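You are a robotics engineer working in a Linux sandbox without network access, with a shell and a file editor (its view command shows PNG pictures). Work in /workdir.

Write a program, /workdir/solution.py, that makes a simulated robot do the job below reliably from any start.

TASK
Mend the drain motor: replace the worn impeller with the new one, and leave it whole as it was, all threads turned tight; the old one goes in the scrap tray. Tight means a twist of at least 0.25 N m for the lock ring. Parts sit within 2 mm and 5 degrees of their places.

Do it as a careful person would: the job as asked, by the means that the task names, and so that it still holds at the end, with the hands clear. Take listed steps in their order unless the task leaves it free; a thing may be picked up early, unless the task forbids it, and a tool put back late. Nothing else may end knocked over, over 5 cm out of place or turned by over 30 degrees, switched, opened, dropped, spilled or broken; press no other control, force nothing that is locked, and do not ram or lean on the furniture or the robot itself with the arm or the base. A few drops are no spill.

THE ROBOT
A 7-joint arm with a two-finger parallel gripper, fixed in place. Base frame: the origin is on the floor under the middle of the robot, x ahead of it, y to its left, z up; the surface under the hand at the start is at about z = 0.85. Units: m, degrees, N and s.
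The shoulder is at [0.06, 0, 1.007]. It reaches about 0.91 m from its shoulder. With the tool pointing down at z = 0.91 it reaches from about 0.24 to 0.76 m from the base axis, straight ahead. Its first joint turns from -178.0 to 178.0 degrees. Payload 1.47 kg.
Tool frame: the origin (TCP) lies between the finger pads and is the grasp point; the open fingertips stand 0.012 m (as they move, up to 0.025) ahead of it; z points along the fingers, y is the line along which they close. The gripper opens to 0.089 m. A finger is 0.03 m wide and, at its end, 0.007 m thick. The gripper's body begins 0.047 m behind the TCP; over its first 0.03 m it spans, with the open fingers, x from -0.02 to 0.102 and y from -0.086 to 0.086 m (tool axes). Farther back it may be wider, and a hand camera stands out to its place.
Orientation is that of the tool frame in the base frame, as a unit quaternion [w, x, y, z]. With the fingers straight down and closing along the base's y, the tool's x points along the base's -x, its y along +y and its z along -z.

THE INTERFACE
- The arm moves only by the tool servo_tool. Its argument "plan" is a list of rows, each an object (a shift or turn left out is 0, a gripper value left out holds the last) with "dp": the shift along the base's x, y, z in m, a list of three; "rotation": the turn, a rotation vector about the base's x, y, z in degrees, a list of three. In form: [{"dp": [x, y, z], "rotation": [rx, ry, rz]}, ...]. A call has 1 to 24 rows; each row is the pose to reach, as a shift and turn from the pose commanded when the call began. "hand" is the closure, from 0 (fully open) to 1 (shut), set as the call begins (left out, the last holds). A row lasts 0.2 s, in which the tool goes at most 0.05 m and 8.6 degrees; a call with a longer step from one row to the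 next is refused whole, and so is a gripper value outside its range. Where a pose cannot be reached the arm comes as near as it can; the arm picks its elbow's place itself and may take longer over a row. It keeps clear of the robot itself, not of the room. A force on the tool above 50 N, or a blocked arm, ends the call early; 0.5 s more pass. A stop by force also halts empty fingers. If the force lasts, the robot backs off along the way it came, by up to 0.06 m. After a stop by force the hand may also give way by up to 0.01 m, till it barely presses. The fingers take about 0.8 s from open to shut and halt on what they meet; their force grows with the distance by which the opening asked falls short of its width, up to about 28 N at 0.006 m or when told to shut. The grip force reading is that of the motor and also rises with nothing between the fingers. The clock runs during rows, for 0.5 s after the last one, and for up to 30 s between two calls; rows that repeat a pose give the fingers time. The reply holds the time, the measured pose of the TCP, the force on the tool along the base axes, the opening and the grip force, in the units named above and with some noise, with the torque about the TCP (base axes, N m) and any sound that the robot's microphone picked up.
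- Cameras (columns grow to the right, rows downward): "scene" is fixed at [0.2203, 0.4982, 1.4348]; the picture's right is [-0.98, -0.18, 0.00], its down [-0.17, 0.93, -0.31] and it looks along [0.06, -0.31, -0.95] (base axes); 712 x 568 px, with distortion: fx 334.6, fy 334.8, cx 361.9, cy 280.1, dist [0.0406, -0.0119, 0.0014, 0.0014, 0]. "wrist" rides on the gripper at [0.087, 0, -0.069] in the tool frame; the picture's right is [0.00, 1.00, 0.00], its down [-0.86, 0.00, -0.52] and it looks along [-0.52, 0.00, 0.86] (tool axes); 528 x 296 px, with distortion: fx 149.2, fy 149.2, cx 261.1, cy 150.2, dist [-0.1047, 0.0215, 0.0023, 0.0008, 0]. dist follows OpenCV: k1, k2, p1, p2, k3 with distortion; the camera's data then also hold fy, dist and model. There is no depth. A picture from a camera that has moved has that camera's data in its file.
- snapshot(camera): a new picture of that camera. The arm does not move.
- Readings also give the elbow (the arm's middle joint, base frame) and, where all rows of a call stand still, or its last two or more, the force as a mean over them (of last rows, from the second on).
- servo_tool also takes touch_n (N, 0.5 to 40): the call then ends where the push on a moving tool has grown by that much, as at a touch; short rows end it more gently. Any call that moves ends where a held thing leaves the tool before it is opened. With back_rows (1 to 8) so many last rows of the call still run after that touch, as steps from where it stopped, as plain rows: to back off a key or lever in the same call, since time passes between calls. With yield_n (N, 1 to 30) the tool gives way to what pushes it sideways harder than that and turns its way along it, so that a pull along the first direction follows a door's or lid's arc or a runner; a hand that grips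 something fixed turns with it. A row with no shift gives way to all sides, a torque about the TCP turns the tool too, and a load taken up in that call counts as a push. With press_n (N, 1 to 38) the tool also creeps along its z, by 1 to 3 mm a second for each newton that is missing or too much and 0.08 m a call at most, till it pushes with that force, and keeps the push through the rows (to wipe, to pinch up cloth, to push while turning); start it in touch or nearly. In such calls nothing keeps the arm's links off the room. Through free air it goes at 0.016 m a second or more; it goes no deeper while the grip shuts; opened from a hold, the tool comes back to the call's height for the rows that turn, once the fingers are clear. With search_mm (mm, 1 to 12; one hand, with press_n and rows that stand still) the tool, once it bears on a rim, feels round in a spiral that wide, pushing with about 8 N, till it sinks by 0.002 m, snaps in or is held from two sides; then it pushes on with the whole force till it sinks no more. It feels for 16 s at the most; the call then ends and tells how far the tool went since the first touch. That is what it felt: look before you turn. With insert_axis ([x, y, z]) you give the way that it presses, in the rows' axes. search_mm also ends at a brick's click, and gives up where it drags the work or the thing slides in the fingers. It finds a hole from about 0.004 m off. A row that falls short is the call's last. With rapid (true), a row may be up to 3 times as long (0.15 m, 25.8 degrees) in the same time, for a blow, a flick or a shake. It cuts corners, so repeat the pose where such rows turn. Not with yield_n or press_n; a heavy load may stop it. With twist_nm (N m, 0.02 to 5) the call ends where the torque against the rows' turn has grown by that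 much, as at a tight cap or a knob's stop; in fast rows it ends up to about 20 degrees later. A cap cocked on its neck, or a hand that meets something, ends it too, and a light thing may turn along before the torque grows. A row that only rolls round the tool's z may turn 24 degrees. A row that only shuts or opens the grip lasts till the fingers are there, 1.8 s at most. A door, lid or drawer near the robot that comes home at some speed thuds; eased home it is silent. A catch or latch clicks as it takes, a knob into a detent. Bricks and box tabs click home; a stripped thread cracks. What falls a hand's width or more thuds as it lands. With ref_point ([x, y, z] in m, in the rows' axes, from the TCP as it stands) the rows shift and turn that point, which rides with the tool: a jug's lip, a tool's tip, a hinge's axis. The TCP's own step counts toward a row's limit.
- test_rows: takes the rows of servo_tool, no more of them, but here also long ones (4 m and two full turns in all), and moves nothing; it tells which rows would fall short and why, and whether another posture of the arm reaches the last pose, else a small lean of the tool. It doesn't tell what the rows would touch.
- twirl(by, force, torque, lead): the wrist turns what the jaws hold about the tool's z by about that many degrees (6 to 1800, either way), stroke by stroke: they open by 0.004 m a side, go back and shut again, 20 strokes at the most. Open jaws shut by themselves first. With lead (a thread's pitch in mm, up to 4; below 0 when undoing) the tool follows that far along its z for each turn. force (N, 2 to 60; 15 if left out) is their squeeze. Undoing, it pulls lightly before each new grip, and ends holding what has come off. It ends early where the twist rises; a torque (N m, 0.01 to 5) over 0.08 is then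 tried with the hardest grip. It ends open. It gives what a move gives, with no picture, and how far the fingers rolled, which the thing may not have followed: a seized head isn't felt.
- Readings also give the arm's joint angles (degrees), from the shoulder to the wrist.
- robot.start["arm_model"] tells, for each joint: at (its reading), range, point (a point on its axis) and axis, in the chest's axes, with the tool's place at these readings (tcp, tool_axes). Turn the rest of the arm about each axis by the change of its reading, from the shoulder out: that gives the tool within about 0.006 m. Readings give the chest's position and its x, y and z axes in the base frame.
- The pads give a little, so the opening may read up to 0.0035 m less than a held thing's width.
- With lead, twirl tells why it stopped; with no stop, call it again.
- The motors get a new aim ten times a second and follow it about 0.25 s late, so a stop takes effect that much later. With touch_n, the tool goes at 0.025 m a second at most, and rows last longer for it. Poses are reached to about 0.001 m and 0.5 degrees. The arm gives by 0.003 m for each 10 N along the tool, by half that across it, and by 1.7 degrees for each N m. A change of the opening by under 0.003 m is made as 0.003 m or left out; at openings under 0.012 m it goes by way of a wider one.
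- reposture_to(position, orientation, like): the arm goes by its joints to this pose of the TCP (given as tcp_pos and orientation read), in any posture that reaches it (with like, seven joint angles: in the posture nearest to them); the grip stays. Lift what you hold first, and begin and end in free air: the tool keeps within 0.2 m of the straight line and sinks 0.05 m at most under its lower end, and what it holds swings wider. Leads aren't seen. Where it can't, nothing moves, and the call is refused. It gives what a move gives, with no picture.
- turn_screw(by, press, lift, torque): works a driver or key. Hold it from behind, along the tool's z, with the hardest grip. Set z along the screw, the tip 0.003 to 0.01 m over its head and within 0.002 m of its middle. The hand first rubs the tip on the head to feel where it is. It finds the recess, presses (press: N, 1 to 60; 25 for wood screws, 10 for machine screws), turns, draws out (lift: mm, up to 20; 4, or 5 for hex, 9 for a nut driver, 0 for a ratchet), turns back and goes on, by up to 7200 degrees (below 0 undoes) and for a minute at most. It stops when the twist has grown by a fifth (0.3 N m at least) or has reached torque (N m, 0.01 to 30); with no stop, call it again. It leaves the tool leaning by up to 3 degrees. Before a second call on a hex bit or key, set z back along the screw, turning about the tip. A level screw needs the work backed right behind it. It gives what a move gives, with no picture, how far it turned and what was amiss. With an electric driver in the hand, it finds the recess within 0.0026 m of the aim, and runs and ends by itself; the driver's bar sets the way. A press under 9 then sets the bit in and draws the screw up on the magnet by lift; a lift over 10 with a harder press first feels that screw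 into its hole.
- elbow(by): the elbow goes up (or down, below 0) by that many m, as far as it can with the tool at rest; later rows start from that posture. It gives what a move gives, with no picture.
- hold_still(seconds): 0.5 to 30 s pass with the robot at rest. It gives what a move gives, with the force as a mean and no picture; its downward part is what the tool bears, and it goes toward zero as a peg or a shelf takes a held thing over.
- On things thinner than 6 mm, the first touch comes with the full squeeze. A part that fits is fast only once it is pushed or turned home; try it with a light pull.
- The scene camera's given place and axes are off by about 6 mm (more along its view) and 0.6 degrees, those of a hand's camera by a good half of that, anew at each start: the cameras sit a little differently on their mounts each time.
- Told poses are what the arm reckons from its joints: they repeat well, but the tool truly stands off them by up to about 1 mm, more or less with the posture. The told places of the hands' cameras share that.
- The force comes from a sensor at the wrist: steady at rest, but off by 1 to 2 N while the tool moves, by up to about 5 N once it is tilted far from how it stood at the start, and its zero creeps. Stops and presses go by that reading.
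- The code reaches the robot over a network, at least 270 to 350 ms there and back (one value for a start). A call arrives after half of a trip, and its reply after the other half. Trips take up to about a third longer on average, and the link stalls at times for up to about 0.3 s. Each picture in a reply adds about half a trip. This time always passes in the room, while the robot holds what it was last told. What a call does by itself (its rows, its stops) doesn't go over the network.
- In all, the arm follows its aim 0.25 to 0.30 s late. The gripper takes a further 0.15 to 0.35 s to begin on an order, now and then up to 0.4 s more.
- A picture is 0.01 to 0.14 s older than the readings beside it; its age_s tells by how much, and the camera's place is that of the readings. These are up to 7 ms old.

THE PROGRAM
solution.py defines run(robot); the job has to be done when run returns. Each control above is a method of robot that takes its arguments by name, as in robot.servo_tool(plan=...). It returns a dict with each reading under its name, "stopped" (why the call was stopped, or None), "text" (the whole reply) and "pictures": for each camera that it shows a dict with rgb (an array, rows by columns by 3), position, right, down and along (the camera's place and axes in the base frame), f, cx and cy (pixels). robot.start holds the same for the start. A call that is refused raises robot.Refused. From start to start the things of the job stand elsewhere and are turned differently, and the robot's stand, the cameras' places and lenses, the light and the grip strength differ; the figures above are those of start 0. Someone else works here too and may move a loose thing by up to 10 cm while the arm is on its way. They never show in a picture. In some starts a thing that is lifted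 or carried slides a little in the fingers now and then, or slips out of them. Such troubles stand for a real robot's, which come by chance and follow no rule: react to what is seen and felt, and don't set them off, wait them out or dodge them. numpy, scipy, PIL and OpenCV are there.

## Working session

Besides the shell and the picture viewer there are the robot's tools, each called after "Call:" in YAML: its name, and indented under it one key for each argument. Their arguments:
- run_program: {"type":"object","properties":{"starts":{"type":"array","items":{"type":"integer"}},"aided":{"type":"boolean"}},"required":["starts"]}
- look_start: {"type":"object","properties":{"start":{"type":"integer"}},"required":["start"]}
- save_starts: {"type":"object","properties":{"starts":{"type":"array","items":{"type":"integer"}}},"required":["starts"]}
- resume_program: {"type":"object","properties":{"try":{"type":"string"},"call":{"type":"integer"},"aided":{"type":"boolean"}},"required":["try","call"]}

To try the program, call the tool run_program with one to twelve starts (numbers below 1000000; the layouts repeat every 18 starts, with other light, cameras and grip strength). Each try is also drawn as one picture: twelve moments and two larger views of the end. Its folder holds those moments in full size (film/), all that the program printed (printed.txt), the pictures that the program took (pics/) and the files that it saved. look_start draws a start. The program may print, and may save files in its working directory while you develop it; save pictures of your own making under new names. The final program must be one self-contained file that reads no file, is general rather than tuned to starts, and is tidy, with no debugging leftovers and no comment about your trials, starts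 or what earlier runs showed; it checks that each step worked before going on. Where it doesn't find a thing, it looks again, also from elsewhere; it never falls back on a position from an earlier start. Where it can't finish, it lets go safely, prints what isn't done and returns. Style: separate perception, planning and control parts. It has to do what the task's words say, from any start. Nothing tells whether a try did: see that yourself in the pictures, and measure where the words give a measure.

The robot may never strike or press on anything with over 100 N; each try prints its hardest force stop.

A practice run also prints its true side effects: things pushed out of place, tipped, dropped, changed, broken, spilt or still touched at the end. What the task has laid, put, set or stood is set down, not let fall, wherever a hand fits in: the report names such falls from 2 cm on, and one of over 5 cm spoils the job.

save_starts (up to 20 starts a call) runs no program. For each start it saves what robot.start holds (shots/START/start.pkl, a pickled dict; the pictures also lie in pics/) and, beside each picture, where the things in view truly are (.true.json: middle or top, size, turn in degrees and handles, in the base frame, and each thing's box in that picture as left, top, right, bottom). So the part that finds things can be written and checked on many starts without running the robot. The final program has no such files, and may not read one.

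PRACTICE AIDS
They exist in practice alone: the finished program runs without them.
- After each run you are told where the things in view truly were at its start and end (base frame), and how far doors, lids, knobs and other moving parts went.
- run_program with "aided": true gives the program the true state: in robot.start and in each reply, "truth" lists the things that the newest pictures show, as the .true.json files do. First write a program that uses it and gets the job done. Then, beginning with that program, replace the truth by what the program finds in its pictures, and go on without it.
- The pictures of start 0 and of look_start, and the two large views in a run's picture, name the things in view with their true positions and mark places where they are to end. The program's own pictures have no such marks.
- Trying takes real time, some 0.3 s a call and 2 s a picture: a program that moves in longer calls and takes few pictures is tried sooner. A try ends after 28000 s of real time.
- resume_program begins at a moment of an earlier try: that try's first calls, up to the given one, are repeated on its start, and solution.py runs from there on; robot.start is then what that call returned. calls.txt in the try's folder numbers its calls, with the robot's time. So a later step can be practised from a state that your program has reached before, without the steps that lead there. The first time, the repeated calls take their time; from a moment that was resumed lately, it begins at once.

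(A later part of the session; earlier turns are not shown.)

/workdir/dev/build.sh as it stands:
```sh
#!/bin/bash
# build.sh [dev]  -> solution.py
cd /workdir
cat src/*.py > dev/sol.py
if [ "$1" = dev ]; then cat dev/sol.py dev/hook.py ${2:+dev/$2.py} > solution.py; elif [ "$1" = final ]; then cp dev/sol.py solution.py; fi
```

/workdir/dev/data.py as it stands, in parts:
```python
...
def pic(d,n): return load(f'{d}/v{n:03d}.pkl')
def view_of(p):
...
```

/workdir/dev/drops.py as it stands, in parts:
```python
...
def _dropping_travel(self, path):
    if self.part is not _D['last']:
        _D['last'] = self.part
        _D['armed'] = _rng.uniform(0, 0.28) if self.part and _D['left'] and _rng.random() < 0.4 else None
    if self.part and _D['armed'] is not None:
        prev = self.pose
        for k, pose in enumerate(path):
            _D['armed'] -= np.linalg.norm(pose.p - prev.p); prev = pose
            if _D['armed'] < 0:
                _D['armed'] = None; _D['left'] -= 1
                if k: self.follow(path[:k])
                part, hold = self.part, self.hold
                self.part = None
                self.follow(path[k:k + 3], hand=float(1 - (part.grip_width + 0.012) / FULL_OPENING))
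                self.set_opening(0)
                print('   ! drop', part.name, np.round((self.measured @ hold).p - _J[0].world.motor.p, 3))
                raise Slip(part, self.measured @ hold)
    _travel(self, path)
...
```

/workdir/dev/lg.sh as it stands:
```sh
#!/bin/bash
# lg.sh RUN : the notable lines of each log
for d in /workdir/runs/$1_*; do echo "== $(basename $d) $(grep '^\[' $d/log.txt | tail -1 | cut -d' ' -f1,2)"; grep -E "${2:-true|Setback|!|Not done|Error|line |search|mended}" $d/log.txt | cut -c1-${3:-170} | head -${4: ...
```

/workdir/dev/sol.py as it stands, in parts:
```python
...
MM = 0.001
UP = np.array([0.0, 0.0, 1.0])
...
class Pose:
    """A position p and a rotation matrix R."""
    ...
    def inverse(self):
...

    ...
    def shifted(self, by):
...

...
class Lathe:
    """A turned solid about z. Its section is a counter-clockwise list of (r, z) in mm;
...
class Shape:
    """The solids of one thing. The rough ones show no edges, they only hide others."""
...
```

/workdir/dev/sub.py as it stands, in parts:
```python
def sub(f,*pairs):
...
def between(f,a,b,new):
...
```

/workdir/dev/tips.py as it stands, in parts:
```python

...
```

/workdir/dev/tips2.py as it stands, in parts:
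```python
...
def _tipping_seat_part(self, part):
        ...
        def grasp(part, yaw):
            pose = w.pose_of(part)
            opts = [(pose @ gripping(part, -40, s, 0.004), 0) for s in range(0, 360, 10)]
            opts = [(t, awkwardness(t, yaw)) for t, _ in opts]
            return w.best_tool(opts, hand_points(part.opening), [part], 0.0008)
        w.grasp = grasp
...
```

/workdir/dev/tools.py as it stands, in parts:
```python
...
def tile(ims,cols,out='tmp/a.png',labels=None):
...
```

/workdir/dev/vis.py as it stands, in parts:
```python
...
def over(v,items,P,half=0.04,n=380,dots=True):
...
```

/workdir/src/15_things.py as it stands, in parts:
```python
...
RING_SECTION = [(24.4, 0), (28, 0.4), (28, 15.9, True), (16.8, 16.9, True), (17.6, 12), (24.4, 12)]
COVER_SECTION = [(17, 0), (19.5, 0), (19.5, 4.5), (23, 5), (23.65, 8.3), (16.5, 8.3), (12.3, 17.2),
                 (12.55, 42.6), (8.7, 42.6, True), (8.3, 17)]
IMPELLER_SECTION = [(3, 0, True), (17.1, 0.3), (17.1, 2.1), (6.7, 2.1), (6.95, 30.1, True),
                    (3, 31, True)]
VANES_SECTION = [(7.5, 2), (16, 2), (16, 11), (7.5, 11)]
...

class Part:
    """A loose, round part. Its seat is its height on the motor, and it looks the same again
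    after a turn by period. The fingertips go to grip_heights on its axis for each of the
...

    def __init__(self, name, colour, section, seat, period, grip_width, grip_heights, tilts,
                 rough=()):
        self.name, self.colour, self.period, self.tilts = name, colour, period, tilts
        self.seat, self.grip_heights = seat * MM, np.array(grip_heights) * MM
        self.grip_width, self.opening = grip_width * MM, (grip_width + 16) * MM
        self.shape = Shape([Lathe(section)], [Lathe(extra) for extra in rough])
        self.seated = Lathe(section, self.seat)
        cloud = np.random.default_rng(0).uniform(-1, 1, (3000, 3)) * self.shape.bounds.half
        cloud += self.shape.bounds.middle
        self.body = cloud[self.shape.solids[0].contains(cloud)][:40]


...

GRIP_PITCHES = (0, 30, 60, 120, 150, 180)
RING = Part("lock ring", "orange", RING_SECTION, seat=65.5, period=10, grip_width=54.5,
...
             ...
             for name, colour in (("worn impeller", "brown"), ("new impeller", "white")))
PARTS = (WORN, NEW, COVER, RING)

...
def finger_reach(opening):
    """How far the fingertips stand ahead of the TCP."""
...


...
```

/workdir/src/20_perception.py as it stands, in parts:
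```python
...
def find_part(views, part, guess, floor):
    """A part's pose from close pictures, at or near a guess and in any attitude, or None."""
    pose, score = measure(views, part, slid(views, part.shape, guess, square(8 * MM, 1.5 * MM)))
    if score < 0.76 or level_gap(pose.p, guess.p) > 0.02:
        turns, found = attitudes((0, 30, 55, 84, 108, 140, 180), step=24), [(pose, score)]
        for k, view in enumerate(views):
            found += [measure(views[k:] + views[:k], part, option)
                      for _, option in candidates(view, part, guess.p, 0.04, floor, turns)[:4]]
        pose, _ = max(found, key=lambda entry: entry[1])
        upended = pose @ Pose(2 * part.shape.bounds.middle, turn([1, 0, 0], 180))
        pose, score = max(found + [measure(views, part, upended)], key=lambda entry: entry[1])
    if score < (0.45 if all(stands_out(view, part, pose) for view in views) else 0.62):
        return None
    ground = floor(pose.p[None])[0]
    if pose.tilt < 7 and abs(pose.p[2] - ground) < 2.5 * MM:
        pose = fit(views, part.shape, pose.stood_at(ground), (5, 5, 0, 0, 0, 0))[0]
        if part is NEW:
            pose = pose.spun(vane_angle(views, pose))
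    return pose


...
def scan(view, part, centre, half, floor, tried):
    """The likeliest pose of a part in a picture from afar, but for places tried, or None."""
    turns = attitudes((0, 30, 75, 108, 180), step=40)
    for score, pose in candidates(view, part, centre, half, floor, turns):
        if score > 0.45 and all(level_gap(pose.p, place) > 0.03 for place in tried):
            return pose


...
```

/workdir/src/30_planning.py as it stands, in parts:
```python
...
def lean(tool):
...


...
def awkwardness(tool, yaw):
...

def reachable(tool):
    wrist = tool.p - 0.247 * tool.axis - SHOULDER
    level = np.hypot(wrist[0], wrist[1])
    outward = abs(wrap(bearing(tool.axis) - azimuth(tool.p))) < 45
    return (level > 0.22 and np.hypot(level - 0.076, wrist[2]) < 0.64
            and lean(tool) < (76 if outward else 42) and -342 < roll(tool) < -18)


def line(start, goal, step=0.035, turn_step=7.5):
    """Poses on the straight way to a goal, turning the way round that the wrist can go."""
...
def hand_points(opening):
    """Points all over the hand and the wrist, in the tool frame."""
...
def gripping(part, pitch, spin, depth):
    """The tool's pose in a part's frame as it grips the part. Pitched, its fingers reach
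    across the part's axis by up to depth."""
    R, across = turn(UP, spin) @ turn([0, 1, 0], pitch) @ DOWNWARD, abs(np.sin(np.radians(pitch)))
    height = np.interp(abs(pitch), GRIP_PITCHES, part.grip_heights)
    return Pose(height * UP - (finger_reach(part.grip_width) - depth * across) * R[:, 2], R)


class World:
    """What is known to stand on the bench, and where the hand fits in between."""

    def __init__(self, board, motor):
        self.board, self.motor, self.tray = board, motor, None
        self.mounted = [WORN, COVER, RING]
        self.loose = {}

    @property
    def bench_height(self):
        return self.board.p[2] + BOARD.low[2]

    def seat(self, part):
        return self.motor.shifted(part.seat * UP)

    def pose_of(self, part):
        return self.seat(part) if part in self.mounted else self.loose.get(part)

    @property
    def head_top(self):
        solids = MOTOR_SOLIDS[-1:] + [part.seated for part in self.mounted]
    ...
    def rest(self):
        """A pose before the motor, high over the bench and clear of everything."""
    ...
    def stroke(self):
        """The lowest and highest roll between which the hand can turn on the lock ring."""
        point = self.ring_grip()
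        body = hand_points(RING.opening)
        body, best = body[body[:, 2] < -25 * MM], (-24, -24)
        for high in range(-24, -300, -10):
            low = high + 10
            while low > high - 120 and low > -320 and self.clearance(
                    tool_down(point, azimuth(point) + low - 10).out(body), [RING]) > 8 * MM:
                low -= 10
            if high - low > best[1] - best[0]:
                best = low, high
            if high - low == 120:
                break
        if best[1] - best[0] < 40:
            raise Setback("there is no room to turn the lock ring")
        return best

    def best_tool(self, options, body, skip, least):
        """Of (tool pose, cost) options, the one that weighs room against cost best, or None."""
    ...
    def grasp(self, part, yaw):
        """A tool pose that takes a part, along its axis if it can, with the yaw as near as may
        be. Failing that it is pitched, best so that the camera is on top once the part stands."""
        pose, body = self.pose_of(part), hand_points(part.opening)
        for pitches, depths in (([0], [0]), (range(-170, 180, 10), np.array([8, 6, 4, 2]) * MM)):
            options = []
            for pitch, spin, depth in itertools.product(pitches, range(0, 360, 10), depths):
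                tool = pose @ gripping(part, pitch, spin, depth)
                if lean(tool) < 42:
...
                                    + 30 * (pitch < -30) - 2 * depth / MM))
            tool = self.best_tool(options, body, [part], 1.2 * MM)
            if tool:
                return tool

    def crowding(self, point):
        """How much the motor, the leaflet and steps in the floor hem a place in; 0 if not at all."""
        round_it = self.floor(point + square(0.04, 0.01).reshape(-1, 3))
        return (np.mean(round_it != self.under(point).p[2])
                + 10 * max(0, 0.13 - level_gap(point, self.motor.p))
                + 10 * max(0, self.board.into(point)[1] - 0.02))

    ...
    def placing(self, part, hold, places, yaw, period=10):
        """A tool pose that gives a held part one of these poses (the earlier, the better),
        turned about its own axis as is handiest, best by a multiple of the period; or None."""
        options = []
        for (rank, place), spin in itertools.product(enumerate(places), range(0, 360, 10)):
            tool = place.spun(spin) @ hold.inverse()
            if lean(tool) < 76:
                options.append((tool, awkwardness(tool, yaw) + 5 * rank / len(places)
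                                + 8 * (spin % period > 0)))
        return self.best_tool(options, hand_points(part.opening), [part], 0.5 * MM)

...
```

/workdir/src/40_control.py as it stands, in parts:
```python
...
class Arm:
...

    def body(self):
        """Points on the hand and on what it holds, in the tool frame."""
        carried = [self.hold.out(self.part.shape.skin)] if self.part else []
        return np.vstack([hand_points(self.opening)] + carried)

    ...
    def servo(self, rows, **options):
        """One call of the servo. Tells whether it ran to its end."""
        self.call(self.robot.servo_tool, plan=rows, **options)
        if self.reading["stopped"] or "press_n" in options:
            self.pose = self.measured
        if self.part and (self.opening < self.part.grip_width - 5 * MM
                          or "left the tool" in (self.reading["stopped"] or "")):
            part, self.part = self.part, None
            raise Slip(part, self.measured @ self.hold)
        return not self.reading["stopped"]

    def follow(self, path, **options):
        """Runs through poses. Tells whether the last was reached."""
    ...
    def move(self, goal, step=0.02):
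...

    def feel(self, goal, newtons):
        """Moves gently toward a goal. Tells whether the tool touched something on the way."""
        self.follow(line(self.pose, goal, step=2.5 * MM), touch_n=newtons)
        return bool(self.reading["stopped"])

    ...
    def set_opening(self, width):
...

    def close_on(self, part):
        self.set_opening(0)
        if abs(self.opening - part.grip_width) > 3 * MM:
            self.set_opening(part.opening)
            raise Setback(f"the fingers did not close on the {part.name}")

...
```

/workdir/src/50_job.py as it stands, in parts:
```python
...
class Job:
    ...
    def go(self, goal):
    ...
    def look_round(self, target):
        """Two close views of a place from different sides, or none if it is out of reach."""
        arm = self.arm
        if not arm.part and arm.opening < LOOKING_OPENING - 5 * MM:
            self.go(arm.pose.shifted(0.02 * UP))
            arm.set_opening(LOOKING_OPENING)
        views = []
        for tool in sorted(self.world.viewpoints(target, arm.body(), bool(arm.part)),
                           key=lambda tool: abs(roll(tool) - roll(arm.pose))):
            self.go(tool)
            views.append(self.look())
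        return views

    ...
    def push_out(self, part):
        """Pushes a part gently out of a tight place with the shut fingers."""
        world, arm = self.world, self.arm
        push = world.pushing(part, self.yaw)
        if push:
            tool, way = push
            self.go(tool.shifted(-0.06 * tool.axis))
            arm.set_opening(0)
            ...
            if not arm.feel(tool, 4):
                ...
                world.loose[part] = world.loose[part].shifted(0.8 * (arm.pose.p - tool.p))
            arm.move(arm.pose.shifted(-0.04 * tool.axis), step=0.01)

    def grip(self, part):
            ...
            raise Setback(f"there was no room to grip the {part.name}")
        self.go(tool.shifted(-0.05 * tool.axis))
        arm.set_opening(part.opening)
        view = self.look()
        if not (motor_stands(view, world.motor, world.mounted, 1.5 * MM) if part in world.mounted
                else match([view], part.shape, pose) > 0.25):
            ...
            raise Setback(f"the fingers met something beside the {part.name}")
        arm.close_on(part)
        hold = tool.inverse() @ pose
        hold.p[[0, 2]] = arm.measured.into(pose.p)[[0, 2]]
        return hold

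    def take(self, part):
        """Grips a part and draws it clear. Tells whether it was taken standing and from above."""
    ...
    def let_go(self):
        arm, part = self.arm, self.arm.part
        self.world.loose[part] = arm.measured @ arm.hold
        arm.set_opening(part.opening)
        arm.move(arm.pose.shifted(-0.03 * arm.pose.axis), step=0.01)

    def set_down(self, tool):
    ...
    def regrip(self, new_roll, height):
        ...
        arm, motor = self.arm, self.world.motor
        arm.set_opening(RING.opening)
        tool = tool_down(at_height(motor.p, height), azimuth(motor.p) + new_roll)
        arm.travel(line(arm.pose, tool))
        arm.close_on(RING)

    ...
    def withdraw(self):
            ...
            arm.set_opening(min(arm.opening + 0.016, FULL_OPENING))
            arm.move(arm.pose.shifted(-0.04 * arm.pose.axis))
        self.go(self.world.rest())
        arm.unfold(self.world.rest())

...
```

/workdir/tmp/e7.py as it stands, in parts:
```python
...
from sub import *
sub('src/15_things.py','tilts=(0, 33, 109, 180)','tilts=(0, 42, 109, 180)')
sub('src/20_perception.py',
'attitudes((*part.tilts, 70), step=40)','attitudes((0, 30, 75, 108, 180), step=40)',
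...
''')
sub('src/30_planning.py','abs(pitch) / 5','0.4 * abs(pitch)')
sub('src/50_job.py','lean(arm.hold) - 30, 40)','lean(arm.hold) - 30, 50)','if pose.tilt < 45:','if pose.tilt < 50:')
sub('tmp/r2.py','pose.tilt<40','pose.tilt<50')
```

Call:
run_program:
  starts: [9,1,6,13,14]
  aided: true

```text
start 9: the program ran to its end; ended at 767 s after 294 calls; force stops 0; side effects: none; picture: runs/024_start9/film.png
truly, at the start (base frame, m): drain motor body middle [0.324, 0.372, 0.901], turned -59.0 degrees; new impeller middle [0.289, 0.496, 0.876], turned -131.0 degrees; pump cover middle [0.324, 0.372, 0.952], turned -59.0 degrees; lock ring middle [0.324, 0.372, 0.935], turned -59.0 degrees; scrap top [0.479, 0.236, 0.865], turned -45.0 degrees; scrap tray middle [0.479, 0.236, 0.872], turned -45.0 degrees; button press lever middle [0.597, 0.454, 1.142], turned to -0.0 degrees (shut 0.0, open 45.0); button blank middle [0.629, 0.021, 0.859], turned -45.0 degrees; belt buckle middle [0.668, 0.046, 0.857], turned -45.0 degrees; button blank middle [0.658, -0.007, 0.859], turned -45.0 degrees
truly, at the end (base frame, m): drain motor body middle [0.324, 0.372, 0.901], turned -59.0 degrees; pump cover middle [0.192, 0.3, 0.871], turned -59.0 degrees; lock ring middle [0.193, 0.48, 0.869], turned 119.0 degrees; worn impeller middle [0.481, 0.236, 0.88], turned -60.0 degrees; scrap top [0.479, 0.236, 0.865], turned -45.0 degrees; drain motor board middle [0.315, 0.4, 0.855], turned -45.0 degrees; scrap tray middle [0.479, 0.236, 0.872], turned -45.0 degrees; leaflet middle [0.33, 0.613, 0.997], turned -45.0 degrees; button press lever middle [0.597, 0.454, 1.142], turned to -0.0 degrees (shut 0.0, open 45.0); press ram middle [0.58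, 0.481, 0.998], slid to -0.0 (shut 0.0, open 0.052); sealer arm middle [0.374, 0.692, 1.021], turned to -28.0 degrees (shut -28.0, open 0.0)
truly, parts that move: button press lever turns from 0 (shut) to 45 (open) degrees: -0 at the start, -0 to -0 on the way, -0 at the end; press ram slides from 0 (shut) to 52 (open) mm: -0 at the start, -0 to -0 on the way, -0 at the end; sealer arm turns from -28 (shut) to 0 (open) degrees: -28 at the start, -28 to -28 on the way, -28 at the end; ultrasonic timer turns from 0 (shut) to 270 (open) degrees: 0 at the start, 0 to 0 on the way, 0 at the end; till key 1 slides from 0 (shut) to 3 (open) mm: -0 at the start, -0 to -0 on the way, -0 at the end
Not done: fit the new impeller; fit the pump cover; fit and tighten the lock ring; check that the worn impeller is still in the tray; move the hand clear.

start 1: the program ran to its end; ended at 741 s after 288 calls; force stops 0; side effects: none; picture: runs/024_start1/film.png
truly, at the start (base frame, m): drain motor body middle [0.423, 0.233, 0.901], turned -44.0 degrees; new impeller middle [0.357, 0.333, 0.876], turned 161.0 degrees; pump cover middle [0.423, 0.233, 0.952], turned -44.0 degrees; lock ring middle [0.423, 0.233, 0.935], turned -44.0 degrees; scrap top [0.573, 0.124, 0.865], turned -45.0 degrees; scrap tray middle [0.573, 0.124, 0.872], turned -45.0 degrees; button blank middle [0.735, -0.085, 0.859], turned -45.0 degrees
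truly, at the end (base frame, m): drain motor body middle [0.423, 0.234, 0.901], turned -43.0 degrees; new impeller middle [0.325, 0.335, 0.874], turned 156.0 degrees; pump cover middle [0.339, 0.114, 0.871], turned -49.0 degrees; lock ring middle [0.423, 0.054, 0.858], turned 152.0 degrees; worn impeller middle [0.575, 0.124, 0.88], turned -42.0 degrees; scrap top [0.573, 0.124, 0.865], turned -45.0 degrees; drain motor board middle [0.408, 0.287, 0.855], turned -45.0 degrees; scrap tray middle [0.573, 0.124, 0.872], turned -45.0 degrees; leaflet middle [0.436, 0.507, 0.997], turned -45.0 degrees; button press lever middle [0.703, 0.348, 1.142], turned to -0.0 degrees (shut 0.0, open 45.0); press ram middle [0.686, 0.375, 0.998], slid to -0.0 (shut 0.0, open 0.052)
truly, parts that move: button press lever turns from 0 (shut) to 45 (open) degrees: -0 at the start, -0 to -0 on the way, -0 at the end; press ram slides from 0 (shut) to 52 (open) mm: -0 at the start, -0 to -0 on the way, -0 at the end; ultrasonic timer turns from 0 (shut) to 270 (open) degrees: 0 at the start, 0 to 0 on the way, 0 at the end
Not done: fit the new impeller; fit the pump cover; fit and tighten the lock ring; check that the worn impeller is still in the tray; move the hand clear.

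start 6: the program ran to its end; ended at 552 s after 207 calls; force stops 0; side effects: none; picture: runs/024_start6/film.png
truly, at the start (base frame, m): drain motor body middle [0.381, 0.378, 0.901], turned -66.0 degrees; new impeller middle [0.472, 0.286, 0.876], turned 59.0 degrees; pump cover middle [0.381, 0.378, 0.952], turned -66.0 degrees; lock ring middle [0.381, 0.378, 0.935], turned -66.0 degrees; scrap top [0.534, 0.23, 0.865], turned -47.0 degrees; drain motor board middle [0.374, 0.398, 0.855], turned -47.0 degrees; leaflet middle [0.436, 0.648, 0.997], turned -45.0 degrees; laundry brush middle [0.127, 0.665, 0.871], turned -35.0 degrees; sealer arm middle [0.48, 0.727, 1.021], turned to -28.0 degrees (shut -28.0, open 0.0); scrap tray middle [0.534, 0.23, 0.872], turned -47.0 degrees; sealer heat dial middle [0.517, 0.644, 0.886], turned to 0.0 degrees (shut 0.0, open 240.0)
truly, at the end (base frame, m): drain motor body middle [0.381, 0.377, 0.901], turned -66.0 degrees; new impeller middle [0.381, 0.378, 0.938], turned 106.0 degrees; pump cover middle [0.249, 0.305, 0.871], turned -70.0 degrees; lock ring middle [0.285, 0.486, 0.869], turned 122.0 degrees; worn impeller middle [0.535, 0.23, 0.88], turned -81.0 degrees; scrap top [0.534, 0.23, 0.865], turned -47.0 degrees; drain motor board middle [0.374, 0.398, 0.855], turned -47.0 degrees; scrap tray middle [0.534, 0.23, 0.872], turned -47.0 degrees; leaflet middle [0.436, 0.648, 0.997], turned -45.0 degrees; sealer heat dial middle [0.517, 0.644, 0.886], turned to 0.0 degrees (shut 0.0, open 240.0); press ram middle [0.686, 0.516, 0.998], slid to -0.0 (shut 0.0, open 0.052); sealer arm middle [0.48, 0.727, 1.021], turned to -28.0 degrees (shut -28.0, open 0.0); button press lever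 middle [0.703, 0.489, 1.142], turned to -0.0 degrees (shut 0.0, open 45.0); laundry brush middle [0.127, 0.665, 0.871], turned -35.0 degrees
truly, parts that move: sealer arm turns from -28 (shut) to 0 (open) degrees: -28 at the start, -28 to -28 on the way, -28 at the end; sealer heat dial turns from 0 (shut) to 240 (open) degrees: 0 at the start, 0 to 0 on the way, 0 at the end; button press lever turns from 0 (shut) to 45 (open) degrees: -0 at the start, -0 to -0 on the way, -0 at the end; press ram slides from 0 (shut) to 52 (open) mm: -0 at the start, -0 to -0 on the way, -0 at the end; ultrasonic timer turns from 0 (shut) to 270 (open) degrees: 0 at the start, 0 to 0 on the way, 0 at the end
impeller fitted

start 13: the program ran to its end; ended at 831 s after 323 calls; force stops 0; side effects: none; picture: runs/024_start13/film.png
truly, at the start (base frame, m): drain motor body middle [0.457, 0.458, 0.901], turned -67.0 degrees; new impeller middle [0.633, 0.357, 0.876], turned 107.0 degrees; pump cover middle [0.457, 0.458, 0.952], turned -67.0 degrees; lock ring middle [0.457, 0.458, 0.935], turned -67.0 degrees; scrap top [0.65, 0.267, 0.865], turned -45.0 degrees; drain motor board middle [0.487, 0.433, 0.855], turned -45.0 degrees; leaflet middle [0.507, 0.648, 0.997], turned -45.0 degrees
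truly, at the end (base frame, m): drain motor body middle [0.456, 0.458, 0.901], turned -67.0 degrees; new impeller middle [0.456, 0.459, 0.938], turned -124.0 degrees; pump cover middle [0.349, 0.35, 0.871], turned -70.0 degrees; lock ring middle [0.432, 0.266, 0.858], turned 130.0 degrees; worn impeller middle [0.651, 0.267, 0.88], turned -71.0 degrees; scrap top [0.65, 0.267, 0.865], turned -45.0 degrees; drain motor board middle [0.487, 0.432, 0.855], turned -45.0 degrees; leaflet middle [0.507, 0.648, 0.997], turned -45.0 degrees; scrap tray middle [0.65, 0.267, 0.872], turned -45.0 degrees; press ram middle [0.757, 0.516, 0.998], slid to -0.0 (shut 0.0, open 0.052); button press lever middle [0.774, 0.489, 1.142], turned to -0.0 degrees (shut 0.0, open 45.0); laundry brush middle [0.198, 0.665, 0.871], turned -35.0 degrees
truly, parts that move: press ram slides from 0 (shut) to 52 (open) mm: -0 at the start, -0 to -0 on the way, -0 at the end; button press lever turns from 0 (shut) to 45 (open) degrees: -0 at the start, -0 to -0 on the way, -0 at the end; ultrasonic timer turns from 0 (shut) to 270 (open) degrees: 0 at the start, 0 to 0 on the way, 0 at the end; laundry scale tare button slides from 0 (shut) to 2 (open) mm: -0 at the start, -0 to -0 on the way, -0 at the end
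impeller fitted

start 14: the program ran to its end; ended at 417 s after 169 calls; force stops 0; side effects: none; picture: runs/024_start14/film.png
truly, at the start (base frame, m): drain motor body middle [0.323, 0.345, 0.901], turned -37.0 degrees; new impeller middle [0.471, 0.277, 0.876], turned -120.0 degrees; pump cover middle [0.323, 0.345, 0.952], turned -37.0 degrees; lock ring middle [0.323, 0.345, 0.935], turned -37.0 degrees; scrap top [0.511, 0.188, 0.865], turned 133.0 degrees; scrap tray middle [0.511, 0.188, 0.872], turned 133.0 degrees; drain motor board middle [0.338, 0.355, 0.855], turned -46.0 degrees
truly, at the end (base frame, m): drain motor body middle [0.323, 0.345, 0.901], turned -37.0 degrees; new impeller middle [0.111, 0.34, 0.863], turned 179.0 degrees; pump cover middle [0.19, 0.274, 0.871], turned -40.0 degrees; lock ring middle [0.214, 0.442, 0.869], turned 150.0 degrees; worn impeller middle [0.512, 0.188, 0.88], turned -41.0 degrees; scrap top [0.511, 0.188, 0.865], turned 133.0 degrees; drain motor board middle [0.338, 0.355, 0.855], turned -46.0 degrees; laundry brush middle [0.056, 0.594, 0.871], turned -35.0 degrees; leaflet middle [0.365, 0.578, 0.997], turned -45.0 degrees; laundry soap bar middle [-0.064, 0.714, 0.867], turned -30.0 degrees; scrap tray middle [0.511, 0.188, 0.872], turned 133.0 degrees
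truly, parts that move: button press lever turns from 0 (shut) to 45 (open) degrees: -0 at the start, -0 to -0 on the way, -0 at the end; press ram slides from 0 (shut) to 52 (open) mm: -0 at the start, -0 to -0 on the way, -0 at the end; sealer arm turns from -28 (shut) to 0 (open) degrees: -28 at the start, -28 to -28 on the way, -28 at the end; ultrasonic timer turns from 0 (shut) to 270 (open) degrees: 0 at the start, 0 to 0 on the way, 0 at the end
Not done: fit the new impeller; fit the pump cover; fit and tighten the lock ring; check that the worn impeller is still in the tray; move the hand clear.
```

```bash
cd /workdir && dev/lg.sh 024 'Setback|!|Not done|Error|line |search|mended|push_out|tilt [0-9]+/[1-9]|true moved|sits' 140 26
```

```text
== 024_start1 [732s v61]
   ! tipped new impeller
Setback: tipped.
[415s v36] locate ['new impeller'] new impel [-1.3  0.2  0.3] tilt 115/115 j[41, -5, 11, 128, 1, 56, -66]
Setback: the fingers did not close on the new impeller.
[464s v40] locate ['new impeller'] new impel [-1.3  0.2 -0. ] tilt 115/115 j[39, -6, 13, 130, 1, 56, -66]
Setback: the fingers did not close on the new impeller.
[513s v44] locate ['new impeller'] new impel [-1.2  0.4  0. ] tilt 115/115 j[42, -6, 10, 130, 1, 56, -66]
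Setback: the fingers did not close on the new impeller.
[562s v48] locate ['new impeller'] new impel [-1.3  0.3 -0.4] tilt 115/115 j[42, -6, 10, 130, 1, 56, -66]
Setback: the fingers did not close on the new impeller.
[610s v52] locate ['new impeller'] new impel [-1.5 -0.3 -0.4] tilt 115/115 j[42, -6, 10, 130, 1, 56, -66]
Setback: the fingers did not close on the new impeller.
[660s v56] locate ['new impeller'] new impel [-1.4 -0.3 -0.1] tilt 115/115 j[40, -6, 11, 130, 1, 56, -66]
Setback: the fingers did not close on the new impeller.
[708s v60] locate ['new impeller'] new impel [-0.7  0.4 -0.3] tilt 115/115 j[42, -6, 9, 130, 1, 56, -66]
Setback: the fingers did not close on the new impeller.
Not done: fit the new impeller; fit the pump cover; fit and tighten the lock ring; check that the worn impeller is still in the tray; move t
== 024_start13 [830s v71]
   ! tipped new impeller
Setback: tipped.
[424s v36] locate ['new impeller'] new impel [-1.3 -0.8  0.9] tilt 112/115 j[49, 26, -19, 90, 9, 66, -70]
Setback: the fingers did not close on the new impeller.
[482s v40] locate ['new impeller'] new impel [ 0.1 -0.8 -1.1] tilt 116/115 j[49, 24, -19, 94, 8, 64, -70]
Setback: the fingers did not close on the new impeller.
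[534s v44] locate ['new impeller'] new impel [-0.9 -0.7 -1.5] tilt 115/115 j[49, 24, -20, 94, 8, 64, -70]
Setback: the fingers did not close on the new impeller.
[588s v48] locate ['new impeller'] new impel [-0.5 -1.2 -1.3] tilt 116/115 j[49, 24, -19, 94, 8, 64, -71]
Setback: the fingers did not close on the new impeller.
[640s v52] locate ['new impeller'] new impel [-0.8 -1.1 -1.3] tilt 115/115 j[50, 24, -20, 93, 9, 64, -71]
[726s v62] locate ['new impeller'] new impel [-0.4 -0.7 -1. ] tilt 96/98 j[65, 9, 9, 114, -2, 57, -154]
Setback: the new impeller does not stand yet.
   sits new impeller True [-0.12  0.11 -0.55] 0.9 0.71
== 024_start14 [412s v32]
   ! short ["out of reach, approached as far as the arm can: row 2 (row 2: the arm would meet the robot's body; short by 0.012 m and 0.0 deg
Setback: the arm did not get where it was sent.
   ! short ["out of reach, approached as far as the arm can: row 1 (row 1: the arm would meet the robot's body; short by 0.02 m and 0.0 degr
Setback: the arm did not get where it was sent.
   ! short ["out of reach, approached as far as the arm can: row 1 (row 1: the arm would meet the robot's body; short by 0.02 m and 0.0 degr
Setback: the arm did not get where it was sent.
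   ! short ["out of reach, approached as far as the arm can: row 1 (row 1: the arm would meet the robot's body; short by 0.02 m and 0.0 degr
Setback: the arm did not get where it was sent.
   ! short ["out of reach, approached as far as the arm can: row 1 (row 1: the arm would meet the robot's body; short by 0.02 m and 0.0 degr
Setback: the arm did not get where it was sent.
   ! short ["out of reach, approached as far as the arm can: row 1 (row 1: the arm would meet the robot's body; short by 0.02 m and 0.0 degr
Setback: the arm did not get where it was sent.
   ! short ["out of reach, approached as far as the arm can: row 1 (row 1: the arm would meet the robot's body; short by 0.02 m and 0.0 degr
Setback: the arm did not get where it was sent.
   ! short ["out of reach, approached as far as the arm can: row 1 (row 1: the arm would meet the robot's body; short by 0.02 m and 0.0 degr
Setback: the arm did not get where it was sent.
   ! short ["out of reach, approached as far as the arm can: row 1 (row 1: the arm would meet the robot's body; short by 0.02 m and 0.0 degr
Setback: the arm did not get where it was sent.
   ! short ["out of reach, approached as far as the arm can: row 1 (row 1: the arm would meet the robot's body; short by 0.02 m and 0.0 degr
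Setback: the arm did not get where it was sent.
Not done: fit the new impeller; fit the pump cover; fit and tighten the lock ring; check that the worn impeller is still in the tray; move t
== 024_start6 [551s v43]
   ! tipped new impeller
Setback: tipped.
[412s v34] locate ['new impeller'] new impel [ 0.8 -0.5 -1.3] tilt 87/91 j[28, -20, 4, 145, 2, 56, -66]
Setback: not wedged.
   sits new impeller True [-0.37 -0.04 -0.  ] 1.7 0.71
== 024_start9 [752s v58]
   ! tipped new impeller
Setback: tipped.
[403s v34] locate ['new impeller'] new impel [-0.6  0.4  1.9] tilt 112/114 j[41, 13, -30, 110, 8, 58, -71]
Setback: the fingers did not close on the new impeller.
[461s v38] locate ['new impeller'] new impel [-0.4  0.4  1.6] tilt 112/114 j[41, 13, -30, 111, 7, 58, -70]
Setback: the fingers did not close on the new impeller.
[520s v42] locate ['new impeller'] new impel [-0.2 -1.  -0.1] tilt 116/114 j[42, 13, -31, 111, 8, 58, -70]
Setback: the fingers did not close on the new impeller.
[579s v46] locate ['new impeller'] new impel [-0.2 -0.8 -0.6] tilt 115/114 j[42, 13, -30, 112, 8, 58, -71]
[579s v46] push_out ['new impeller']  j[42, 13, -30, 112, 8, 58, -71]
Setback: there was no room to grip the new impeller.
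[610s v49] locate ['new impeller'] new impel [ 0.  -0.3  0.5] tilt 115/114 j[42, 13, -31, 112, 8, 58, -71]
Setback: the fingers did not close on the new impeller.
[669s v53] locate ['new impeller'] new impel [ 0.3 -1.1 -0.2] tilt 115/114 j[42, 13, -30, 111, 7, 58, -70]
Setback: the fingers did not close on the new impeller.
[728s v57] locate ['new impeller'] new impel [ 0.7 -0.8 -0.2] tilt 115/114 j[42, 12, -30, 112, 7, 57, -70]
Setback: the fingers did not close on the new impeller.
Not done: fit the new impeller; fit the pump cover; fit and tighten the lock ring; check that the worn impeller is still in the tray; move t
```

```bash
cd /workdir && tail -32 runs/024_start14/log.txt | cut -c1-200 | head -14; sed -n '168,182p' runs/024_start1/calls.txt | cut -c1-330; cat > tmp/r3.py <<'E'
import sys; sys.path.insert(0,'/workdir/dev')
from data import *
ims=[]
for d,ns in (('024_start1',(35,36,37)),('024_start13',(39,40,41)),('024_start6',(33,34))):
  for n in ns:
    p=pic('runs/'+d,n); v=view_of(p); t=p['truth']['new impeller']
    ims.append(over(v,[],t['centre'],0.035,360))
  print(t)
tile(ims,4)
E
python tmp/r3.py
```

```text
   true hold new impeller [-0.1  -0.08 -0.28] 40 v 31
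   true hold new impeller [0.04 0.31 0.33] 40 v 32
   ! short ["out of reach, approached as far as the arm can: row 2 (row 2: the arm would meet the robot's body; short by 0.012 m and 0.0 degrees)"]
[395s v32] let_go []  j[78, -37, 24, 172, -57, 30, 94]
Setback: the arm did not get where it was sent.
   ! short ["out of reach, approached as far as the arm can: row 1 (row 1: the arm would meet the robot's body; short by 0.02 m and 0.0 degrees)"]
[398s v32] recover ['']  j[78, -37, 24, 172, -57, 30, 94]
Setback: the arm did not get where it was sent.
   ! short ["out of reach, approached as far as the arm can: row 1 (row 1: the arm would meet the robot's body; short by 0.02 m and 0.0 degrees)"]
[400s v32] recover ['']  j[78, -37, 24, 172, -57, 30, 94]
Setback: the arm did not get where it was sent.
   ! short ["out of reach, approached as far as the arm can: row 1 (row 1: the arm would meet the robot's body; short by 0.02 m and 0.0 degrees)"]
[403s v32] recover ['']  j[78, -37, 24, 172, -57, 30, 94]
Setback: the arm did not get where it was sent.
168 435.4 s servo_tool
169 437.1 s servo_tool
170 438.6 s servo_tool
171 440.1 s servo_tool
172 441.9 s servo_tool
173 446.0 s servo_tool
174 447.2 s reposture_to
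175 449.7 s servo_tool
176 450.1 s snapshot
177 453.6 s servo_tool
178 455.4 s servo_tool
179 459.1 s servo_tool
180 459.4 s snapshot
181 463.8 s servo_tool
182 464.2 s snapshot
{'name': 'new impeller', 'centre': [0.323, 0.337, 0.874], 'size': [0.034, 0.034, 0.031], 'yaw': 159.0, 'tilt': 115, 'foot_top_z': [0.846, 0.901]}
{'name': 'new impeller', 'centre': [0.544, 0.317, 0.874], 'size': [0.034, 0.034, 0.031], 'yaw': -32.0, 'tilt': 115, 'foot_top_z': [0.846, 0.901]}
{'name': 'new impeller', 'centre': [0.357, 0.187, 0.867], 'size': [0.034, 0.034, 0.031], 'yaw': 72.0, 'tilt': 91, 'foot_top_z': [0.849, 0.884]}
```

View /workdir/tmp/a.png

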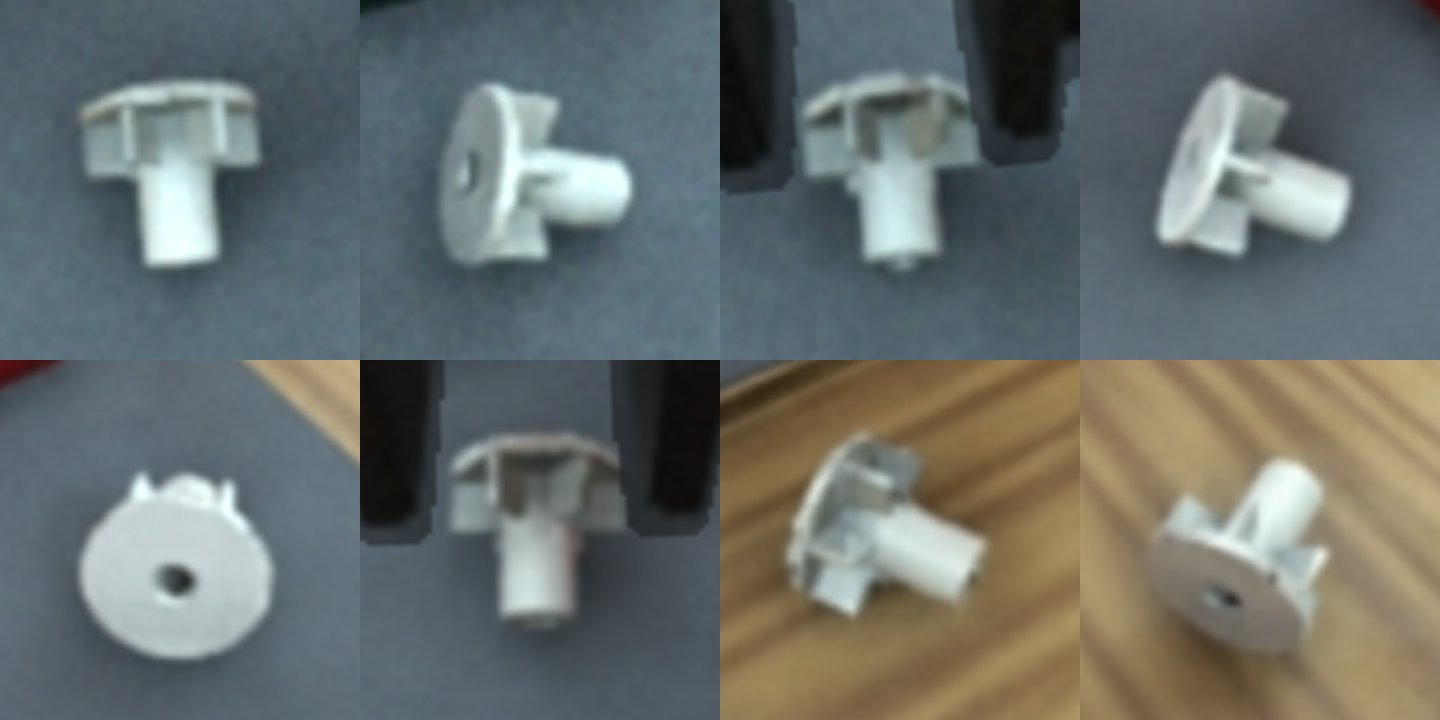

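```bash
cd /workdir && grep -n 'grip_width\|\.opening\|grip_heights\|GRIP_PITCHES\|close_on\|gripping(' src/*.py | grep -v 'arm.opening\|self.opening' | cut -c1-150; cat > tmp/e8.py <<'E'
import sys; sys.path.insert(0,'/workdir/dev')
from sub import *
between('src/15_things.py','class Part:','        self.shape = Shape([Lathe(section)]',
'''class Grip:
    """A way to hold a part where it has this width. The pitch is the angle between the fingers
    and the part's axis; for each pitch, heights tells how far up the axis the fingertips go."""

    def __init__(self, width, heights):
        self.width, self.opening = width * MM, (width + 16) * MM
        self.pitches, self.heights = list(heights), np.array(list(heights.values())) * MM


class Part:
    """A loose, round part. Its seat is its height on the motor, it looks the same again after
    a turn by period, and it can be set down at any of the tilts."""

    def __init__(self, name, colour, section, seat, period, tilts, grips, rough=()):
        self.name, self.colour, self.period, self.tilts = name, colour, period, tilts
        self.seat, self.grips = seat * MM, grips
''')
sub('src/15_things.py','''[:40]

''','''[:40]

    def grip(self, pitch=0):
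        return next(grip for grip in self.grips if abs(pitch) < grip.pitches[-1] + 5)

''')
between('src/15_things.py','GRIP_PITCHES = (','PARTS = (',
'''RING = Part("lock ring", "orange", RING_SECTION, seat=65.5, period=10, tilts=(0, 25, 90, 180),
            grips=[Grip(54.5, {0: 2, 30: 13, 60: 18, 120: 0, 150: 4, 180: 15})])
COVER = Part("pump cover", "pale", COVER_SECTION, seat=70, period=360, tilts=(0, 35, 108),
             grips=[Grip(24.5, {0: 21, 30: 29, 60: 35, 180: 36})])
WORN, NEW = (Part(name, colour, IMPELLER_SECTION, seat=62, period=60, tilts=(0, 38, 115),
                  grips=[Grip(13.5, {0: 16.5, 30: 24, 40: 26}), Grip(33, {50: 10, 90: 9, 180: 7})],
                  rough=[VANES_SECTION])
             for name, colour in (("worn impeller", "brown"), ("new impeller", "white")))
''')
sub('src/20_perception.py','(0, 30, 75, 108, 180)','(0, 30, 85, 112, 180)','(0, 30, 55, 84, 108, 140, 180)','(0, 30, 58, 87, 112, 140, 180)')
sub('src/30_planning.py',
'''    height = np.interp(abs(pitch), GRIP_PITCHES, part.grip_heights)
    return Pose(height * UP - (finger_reach(part.grip_width) - depth * across) * R[:, 2], R)''',
'''    grip = part.grip(pitch)
    height = np.interp(abs(pitch), grip.pitches, grip.heights)
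    return Pose(height * UP - (finger_reach(grip.width) - depth * across) * R[:, 2], R)''',
'''    return (level > 0.22 and np.hypot(level - 0.076, wrist[2]) < 0.64
''','''    return (level > 0.22 and np.linalg.norm(wrist) > 0.27 and np.hypot(level - 0.076, wrist[2]) < 0.64
''',
'hand_points(RING.opening)','hand_points(RING.grip().opening)',
'''        return self.best_tool(options, hand_points(part.opening), [part], 0.5 * MM)''',
'''        return self.best_tool(options, hand_points(part.grip(lean(hold)).opening), [part], 0.5 * MM)''')
between('src/30_planning.py','        pose, body = self.pose_of(part), hand_points(part.opening)','    def crowding',
'''        pose = self.pose_of(part)
        rounds = [(part.grip(), [0], [0])] + [
            (grip, [pitch for pitch in range(-170, 180, 10) if part.grip(pitch) is grip], (8, 6, 4))
            for grip in part.grips]
        for grip, pitches, depths in rounds:
            options = []
            for pitch, spin, depth in itertools.product(pitches, range(0, 360, 10), depths):
                tool = pose @ gripping(part, pitch, spin, depth * MM)
                if lean(tool) < 42:
                    options.append((tool, awkwardness(tool, yaw) + 0.4 * abs(pitch)
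                                    + 30 * (pitch < -30) - 2 * depth))
            tool = self.best_tool(options, hand_points(grip.opening), [part], 1.2 * MM)
            if tool:
                return tool

''')
sub('src/40_control.py',
'''    def body(self):''','''    @property
    def grip(self):
        return self.part.grip(lean(self.hold))

    def body(self):''',
'self.opening < self.part.grip_width - 5 * MM','self.opening < self.grip.width - 5 * MM',
'''    def close_on(self, part):
        self.set_opening(0)
        if abs(self.opening - part.grip_width) > 3 * MM:
            self.set_opening(part.opening)
''','''    def close_on(self, part, grip):
        self.set_opening(0)
        if abs(self.opening - grip.width) > 3 * MM:
            self.set_opening(grip.opening)
''',
'''    def feel(self, goal''','''    def back_off(self, distance):
        """Draws the hand back along the fingers, or upward where the arm cannot go that way."""
        if not self.follow(line(self.pose, self.pose.shifted(-distance * self.pose.axis), 0.01)):
            self.move(self.pose.shifted(distance * UP), step=0.01)

    def feel(self, goal''')
sub('src/50_job.py',
'''        self.go(tool.shifted(-0.05 * tool.axis))
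        arm.set_opening(part.opening)
''','''        hold = tool.inverse() @ pose
        grip = part.grip(lean(hold))
        self.go(tool.shifted(-0.05 * tool.axis))
        arm.set_opening(grip.opening)
''',
'''        arm.close_on(part)
        hold = tool.inverse() @ pose
''','''        arm.close_on(part, grip)
''',
'''        arm, part = self.arm, self.arm.part
        self.world.loose[part] = arm.measured @ arm.hold
        arm.set_opening(part.opening)
        arm.move(arm.pose.shifted(-0.03 * arm.pose.axis), step=0.01)
''','''        arm = self.arm
        self.world.loose[arm.part] = arm.measured @ arm.hold
        arm.set_opening(arm.grip.opening)
        arm.back_off(0.03)
''',
'            arm.move(arm.pose.shifted(-0.04 * tool.axis), step=0.01)\n','            arm.back_off(0.04)\n',
'arm.set_opening(RING.opening)','arm.set_opening(RING.grip().opening)',
'arm.close_on(RING)','arm.close_on(RING, RING.grip())',
'''        arm.set_opening(part.opening)
        arm.move(arm.pose.shifted(0.035 * UP), step=0.01)
''','''        arm.set_opening(part.grip().opening)
        arm.back_off(0.035)
''',
'''            arm.move(arm.pose.shifted(-0.04 * arm.pose.axis))
        self.go(self.world.rest())
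''','''            arm.back_off(0.04)
        try:
            self.go(self.world.rest())
        except Setback:
            arm.follow(line(arm.pose, arm.pose.shifted(0.12 * UP)))
''')
for f in ('dev/tips.py','dev/tips2.py'):
    s=open(f).read().replace('hand_points(part.opening), [part], 0.0008','hand_points(part.grip().opening), [part], 0.0008').replace('hand_points(part.opening)','hand_points(arm.grip.opening)'); open(f,'w').write(s)
sub('dev/drops.py','part, hold = self.part, self.hold','part, hold, g = self.part, self.hold, self.grip','part.grip_width','g.width')
E
python tmp/e8.py && dev/build.sh && python dev/names.py; grep -n 'grip_width\|part.opening' src/*.py; python tmp/r2.py | grep impeller & cd /workdir;  python tmp/g1.py | tail -12; wait
```

```text
src/15_things.py:35:    after a turn by period. The fingertips go to grip_heights on its axis for each of the
src/15_things.py:36:    GRIP_PITCHES. It can be set down at any of the tilts."""
src/15_things.py:38:    def __init__(self, name, colour, section, seat, period, grip_width, grip_heights, tilts,
src/15_things.py:41:        self.seat, self.grip_heights = seat * MM, np.array(grip_heights) * MM
src/15_things.py:56:GRIP_PITCHES = (0, 30, 60, 120, 150, 180)
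src/15_things.py:57:RING = Part("lock ring", "orange", RING_SECTION, seat=65.5, period=10, grip_width=54.5,
src/15_things.py:58:            grip_heights=(2, 13, 18, 0, 4, 15), tilts=(0, 25, 90, 180))
src/15_things.py:59:COVER = Part("pump cover", "pale", COVER_SECTION, seat=70, period=360, grip_width=24.5,
src/15_things.py:60:             grip_heights=(21, 29, 35, 36, 36, 36), tilts=(0, 35, 108))
src/15_things.py:61:WORN, NEW = (Part(name, colour, IMPELLER_SECTION, seat=62, period=60, grip_width=13.5,
src/15_things.py:62:                  grip_heights=(16.5, 24, 29.5, 31, 31, 31), tilts=(0, 42, 109, 180),
src/30_planning.py:68:def gripping(part, pitch, spin, depth):
src/30_planning.py:72:    height = np.interp(abs(pitch), GRIP_PITCHES, part.grip_heights)
src/30_planning.py:73:    return Pose(height * UP - (finger_reach(part.grip_width) - depth * across) * R[:, 2], R)
src/30_planning.py:222:        return self.seat(RING).out(gripping(RING, 0, 0, 0).p)
src/30_planning.py:227:        body = hand_points(RING.opening)
src/30_planning.py:259:        pose, body = self.pose_of(part), hand_points(part.opening)
src/30_planning.py:263:                tool = pose @ gripping(part, pitch, spin, depth)
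src/30_planning.py:317:        return self.best_tool(options, hand_points(part.opening), [part], 0.5 * MM)
src/40_control.py:96:    def close_on(self, part):
src/40_control.py:99:            self.set_opening(part.opening)
src/50_job.py:192:        arm.set_opening(part.opening)
src/50_job.py:200:        arm.close_on(part)
src/50_job.py:226:        arm.set_opening(part.opening)
src/50_job.py:262:        arm.set_opening(RING.opening)
src/50_job.py:265:        arm.close_on(RING)
src/50_job.py:401:        arm.set_opening(part.opening)
undefined set()
unused []
long [428, 818, 824, 904, 962, 987, 1048, 1058, 1059, 1061, 1074]
start12 new impeller 109 ['pitch 80 lean 29->42 tilt 38 (1s)']
start14 new impeller 109 ['pitch 100 lean 9->62 tilt 38 (1s)']
start21 new impeller 109 ['pitch 90 lean 20->52 tilt 38 (1s)']
_start9 new impeller 109 ['pitch 90 lean 20->52 tilt 38 (1s)']
new impeller 115 [66. 37. 20.] [ 0.8  0.3 -0.4]
lock ring 90 [64. 77. 28.] [-0.2  1.  -0. ]
('new impeller', 0) 32 32
('new impeller', 38) 32 32
('new impeller', 115) 25 32
('pump cover', 0) 32 32
('pump cover', 35) 32 32
('pump cover', 108) 28 32
('lock ring', 0) 32 32
('lock ring', 25) 32 32
('lock ring', 90) 30 32
('lock ring', 180) 32 32
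```

```bash
cd /workdir && dev/build.sh dev tips2
```

```text
(no output)
```

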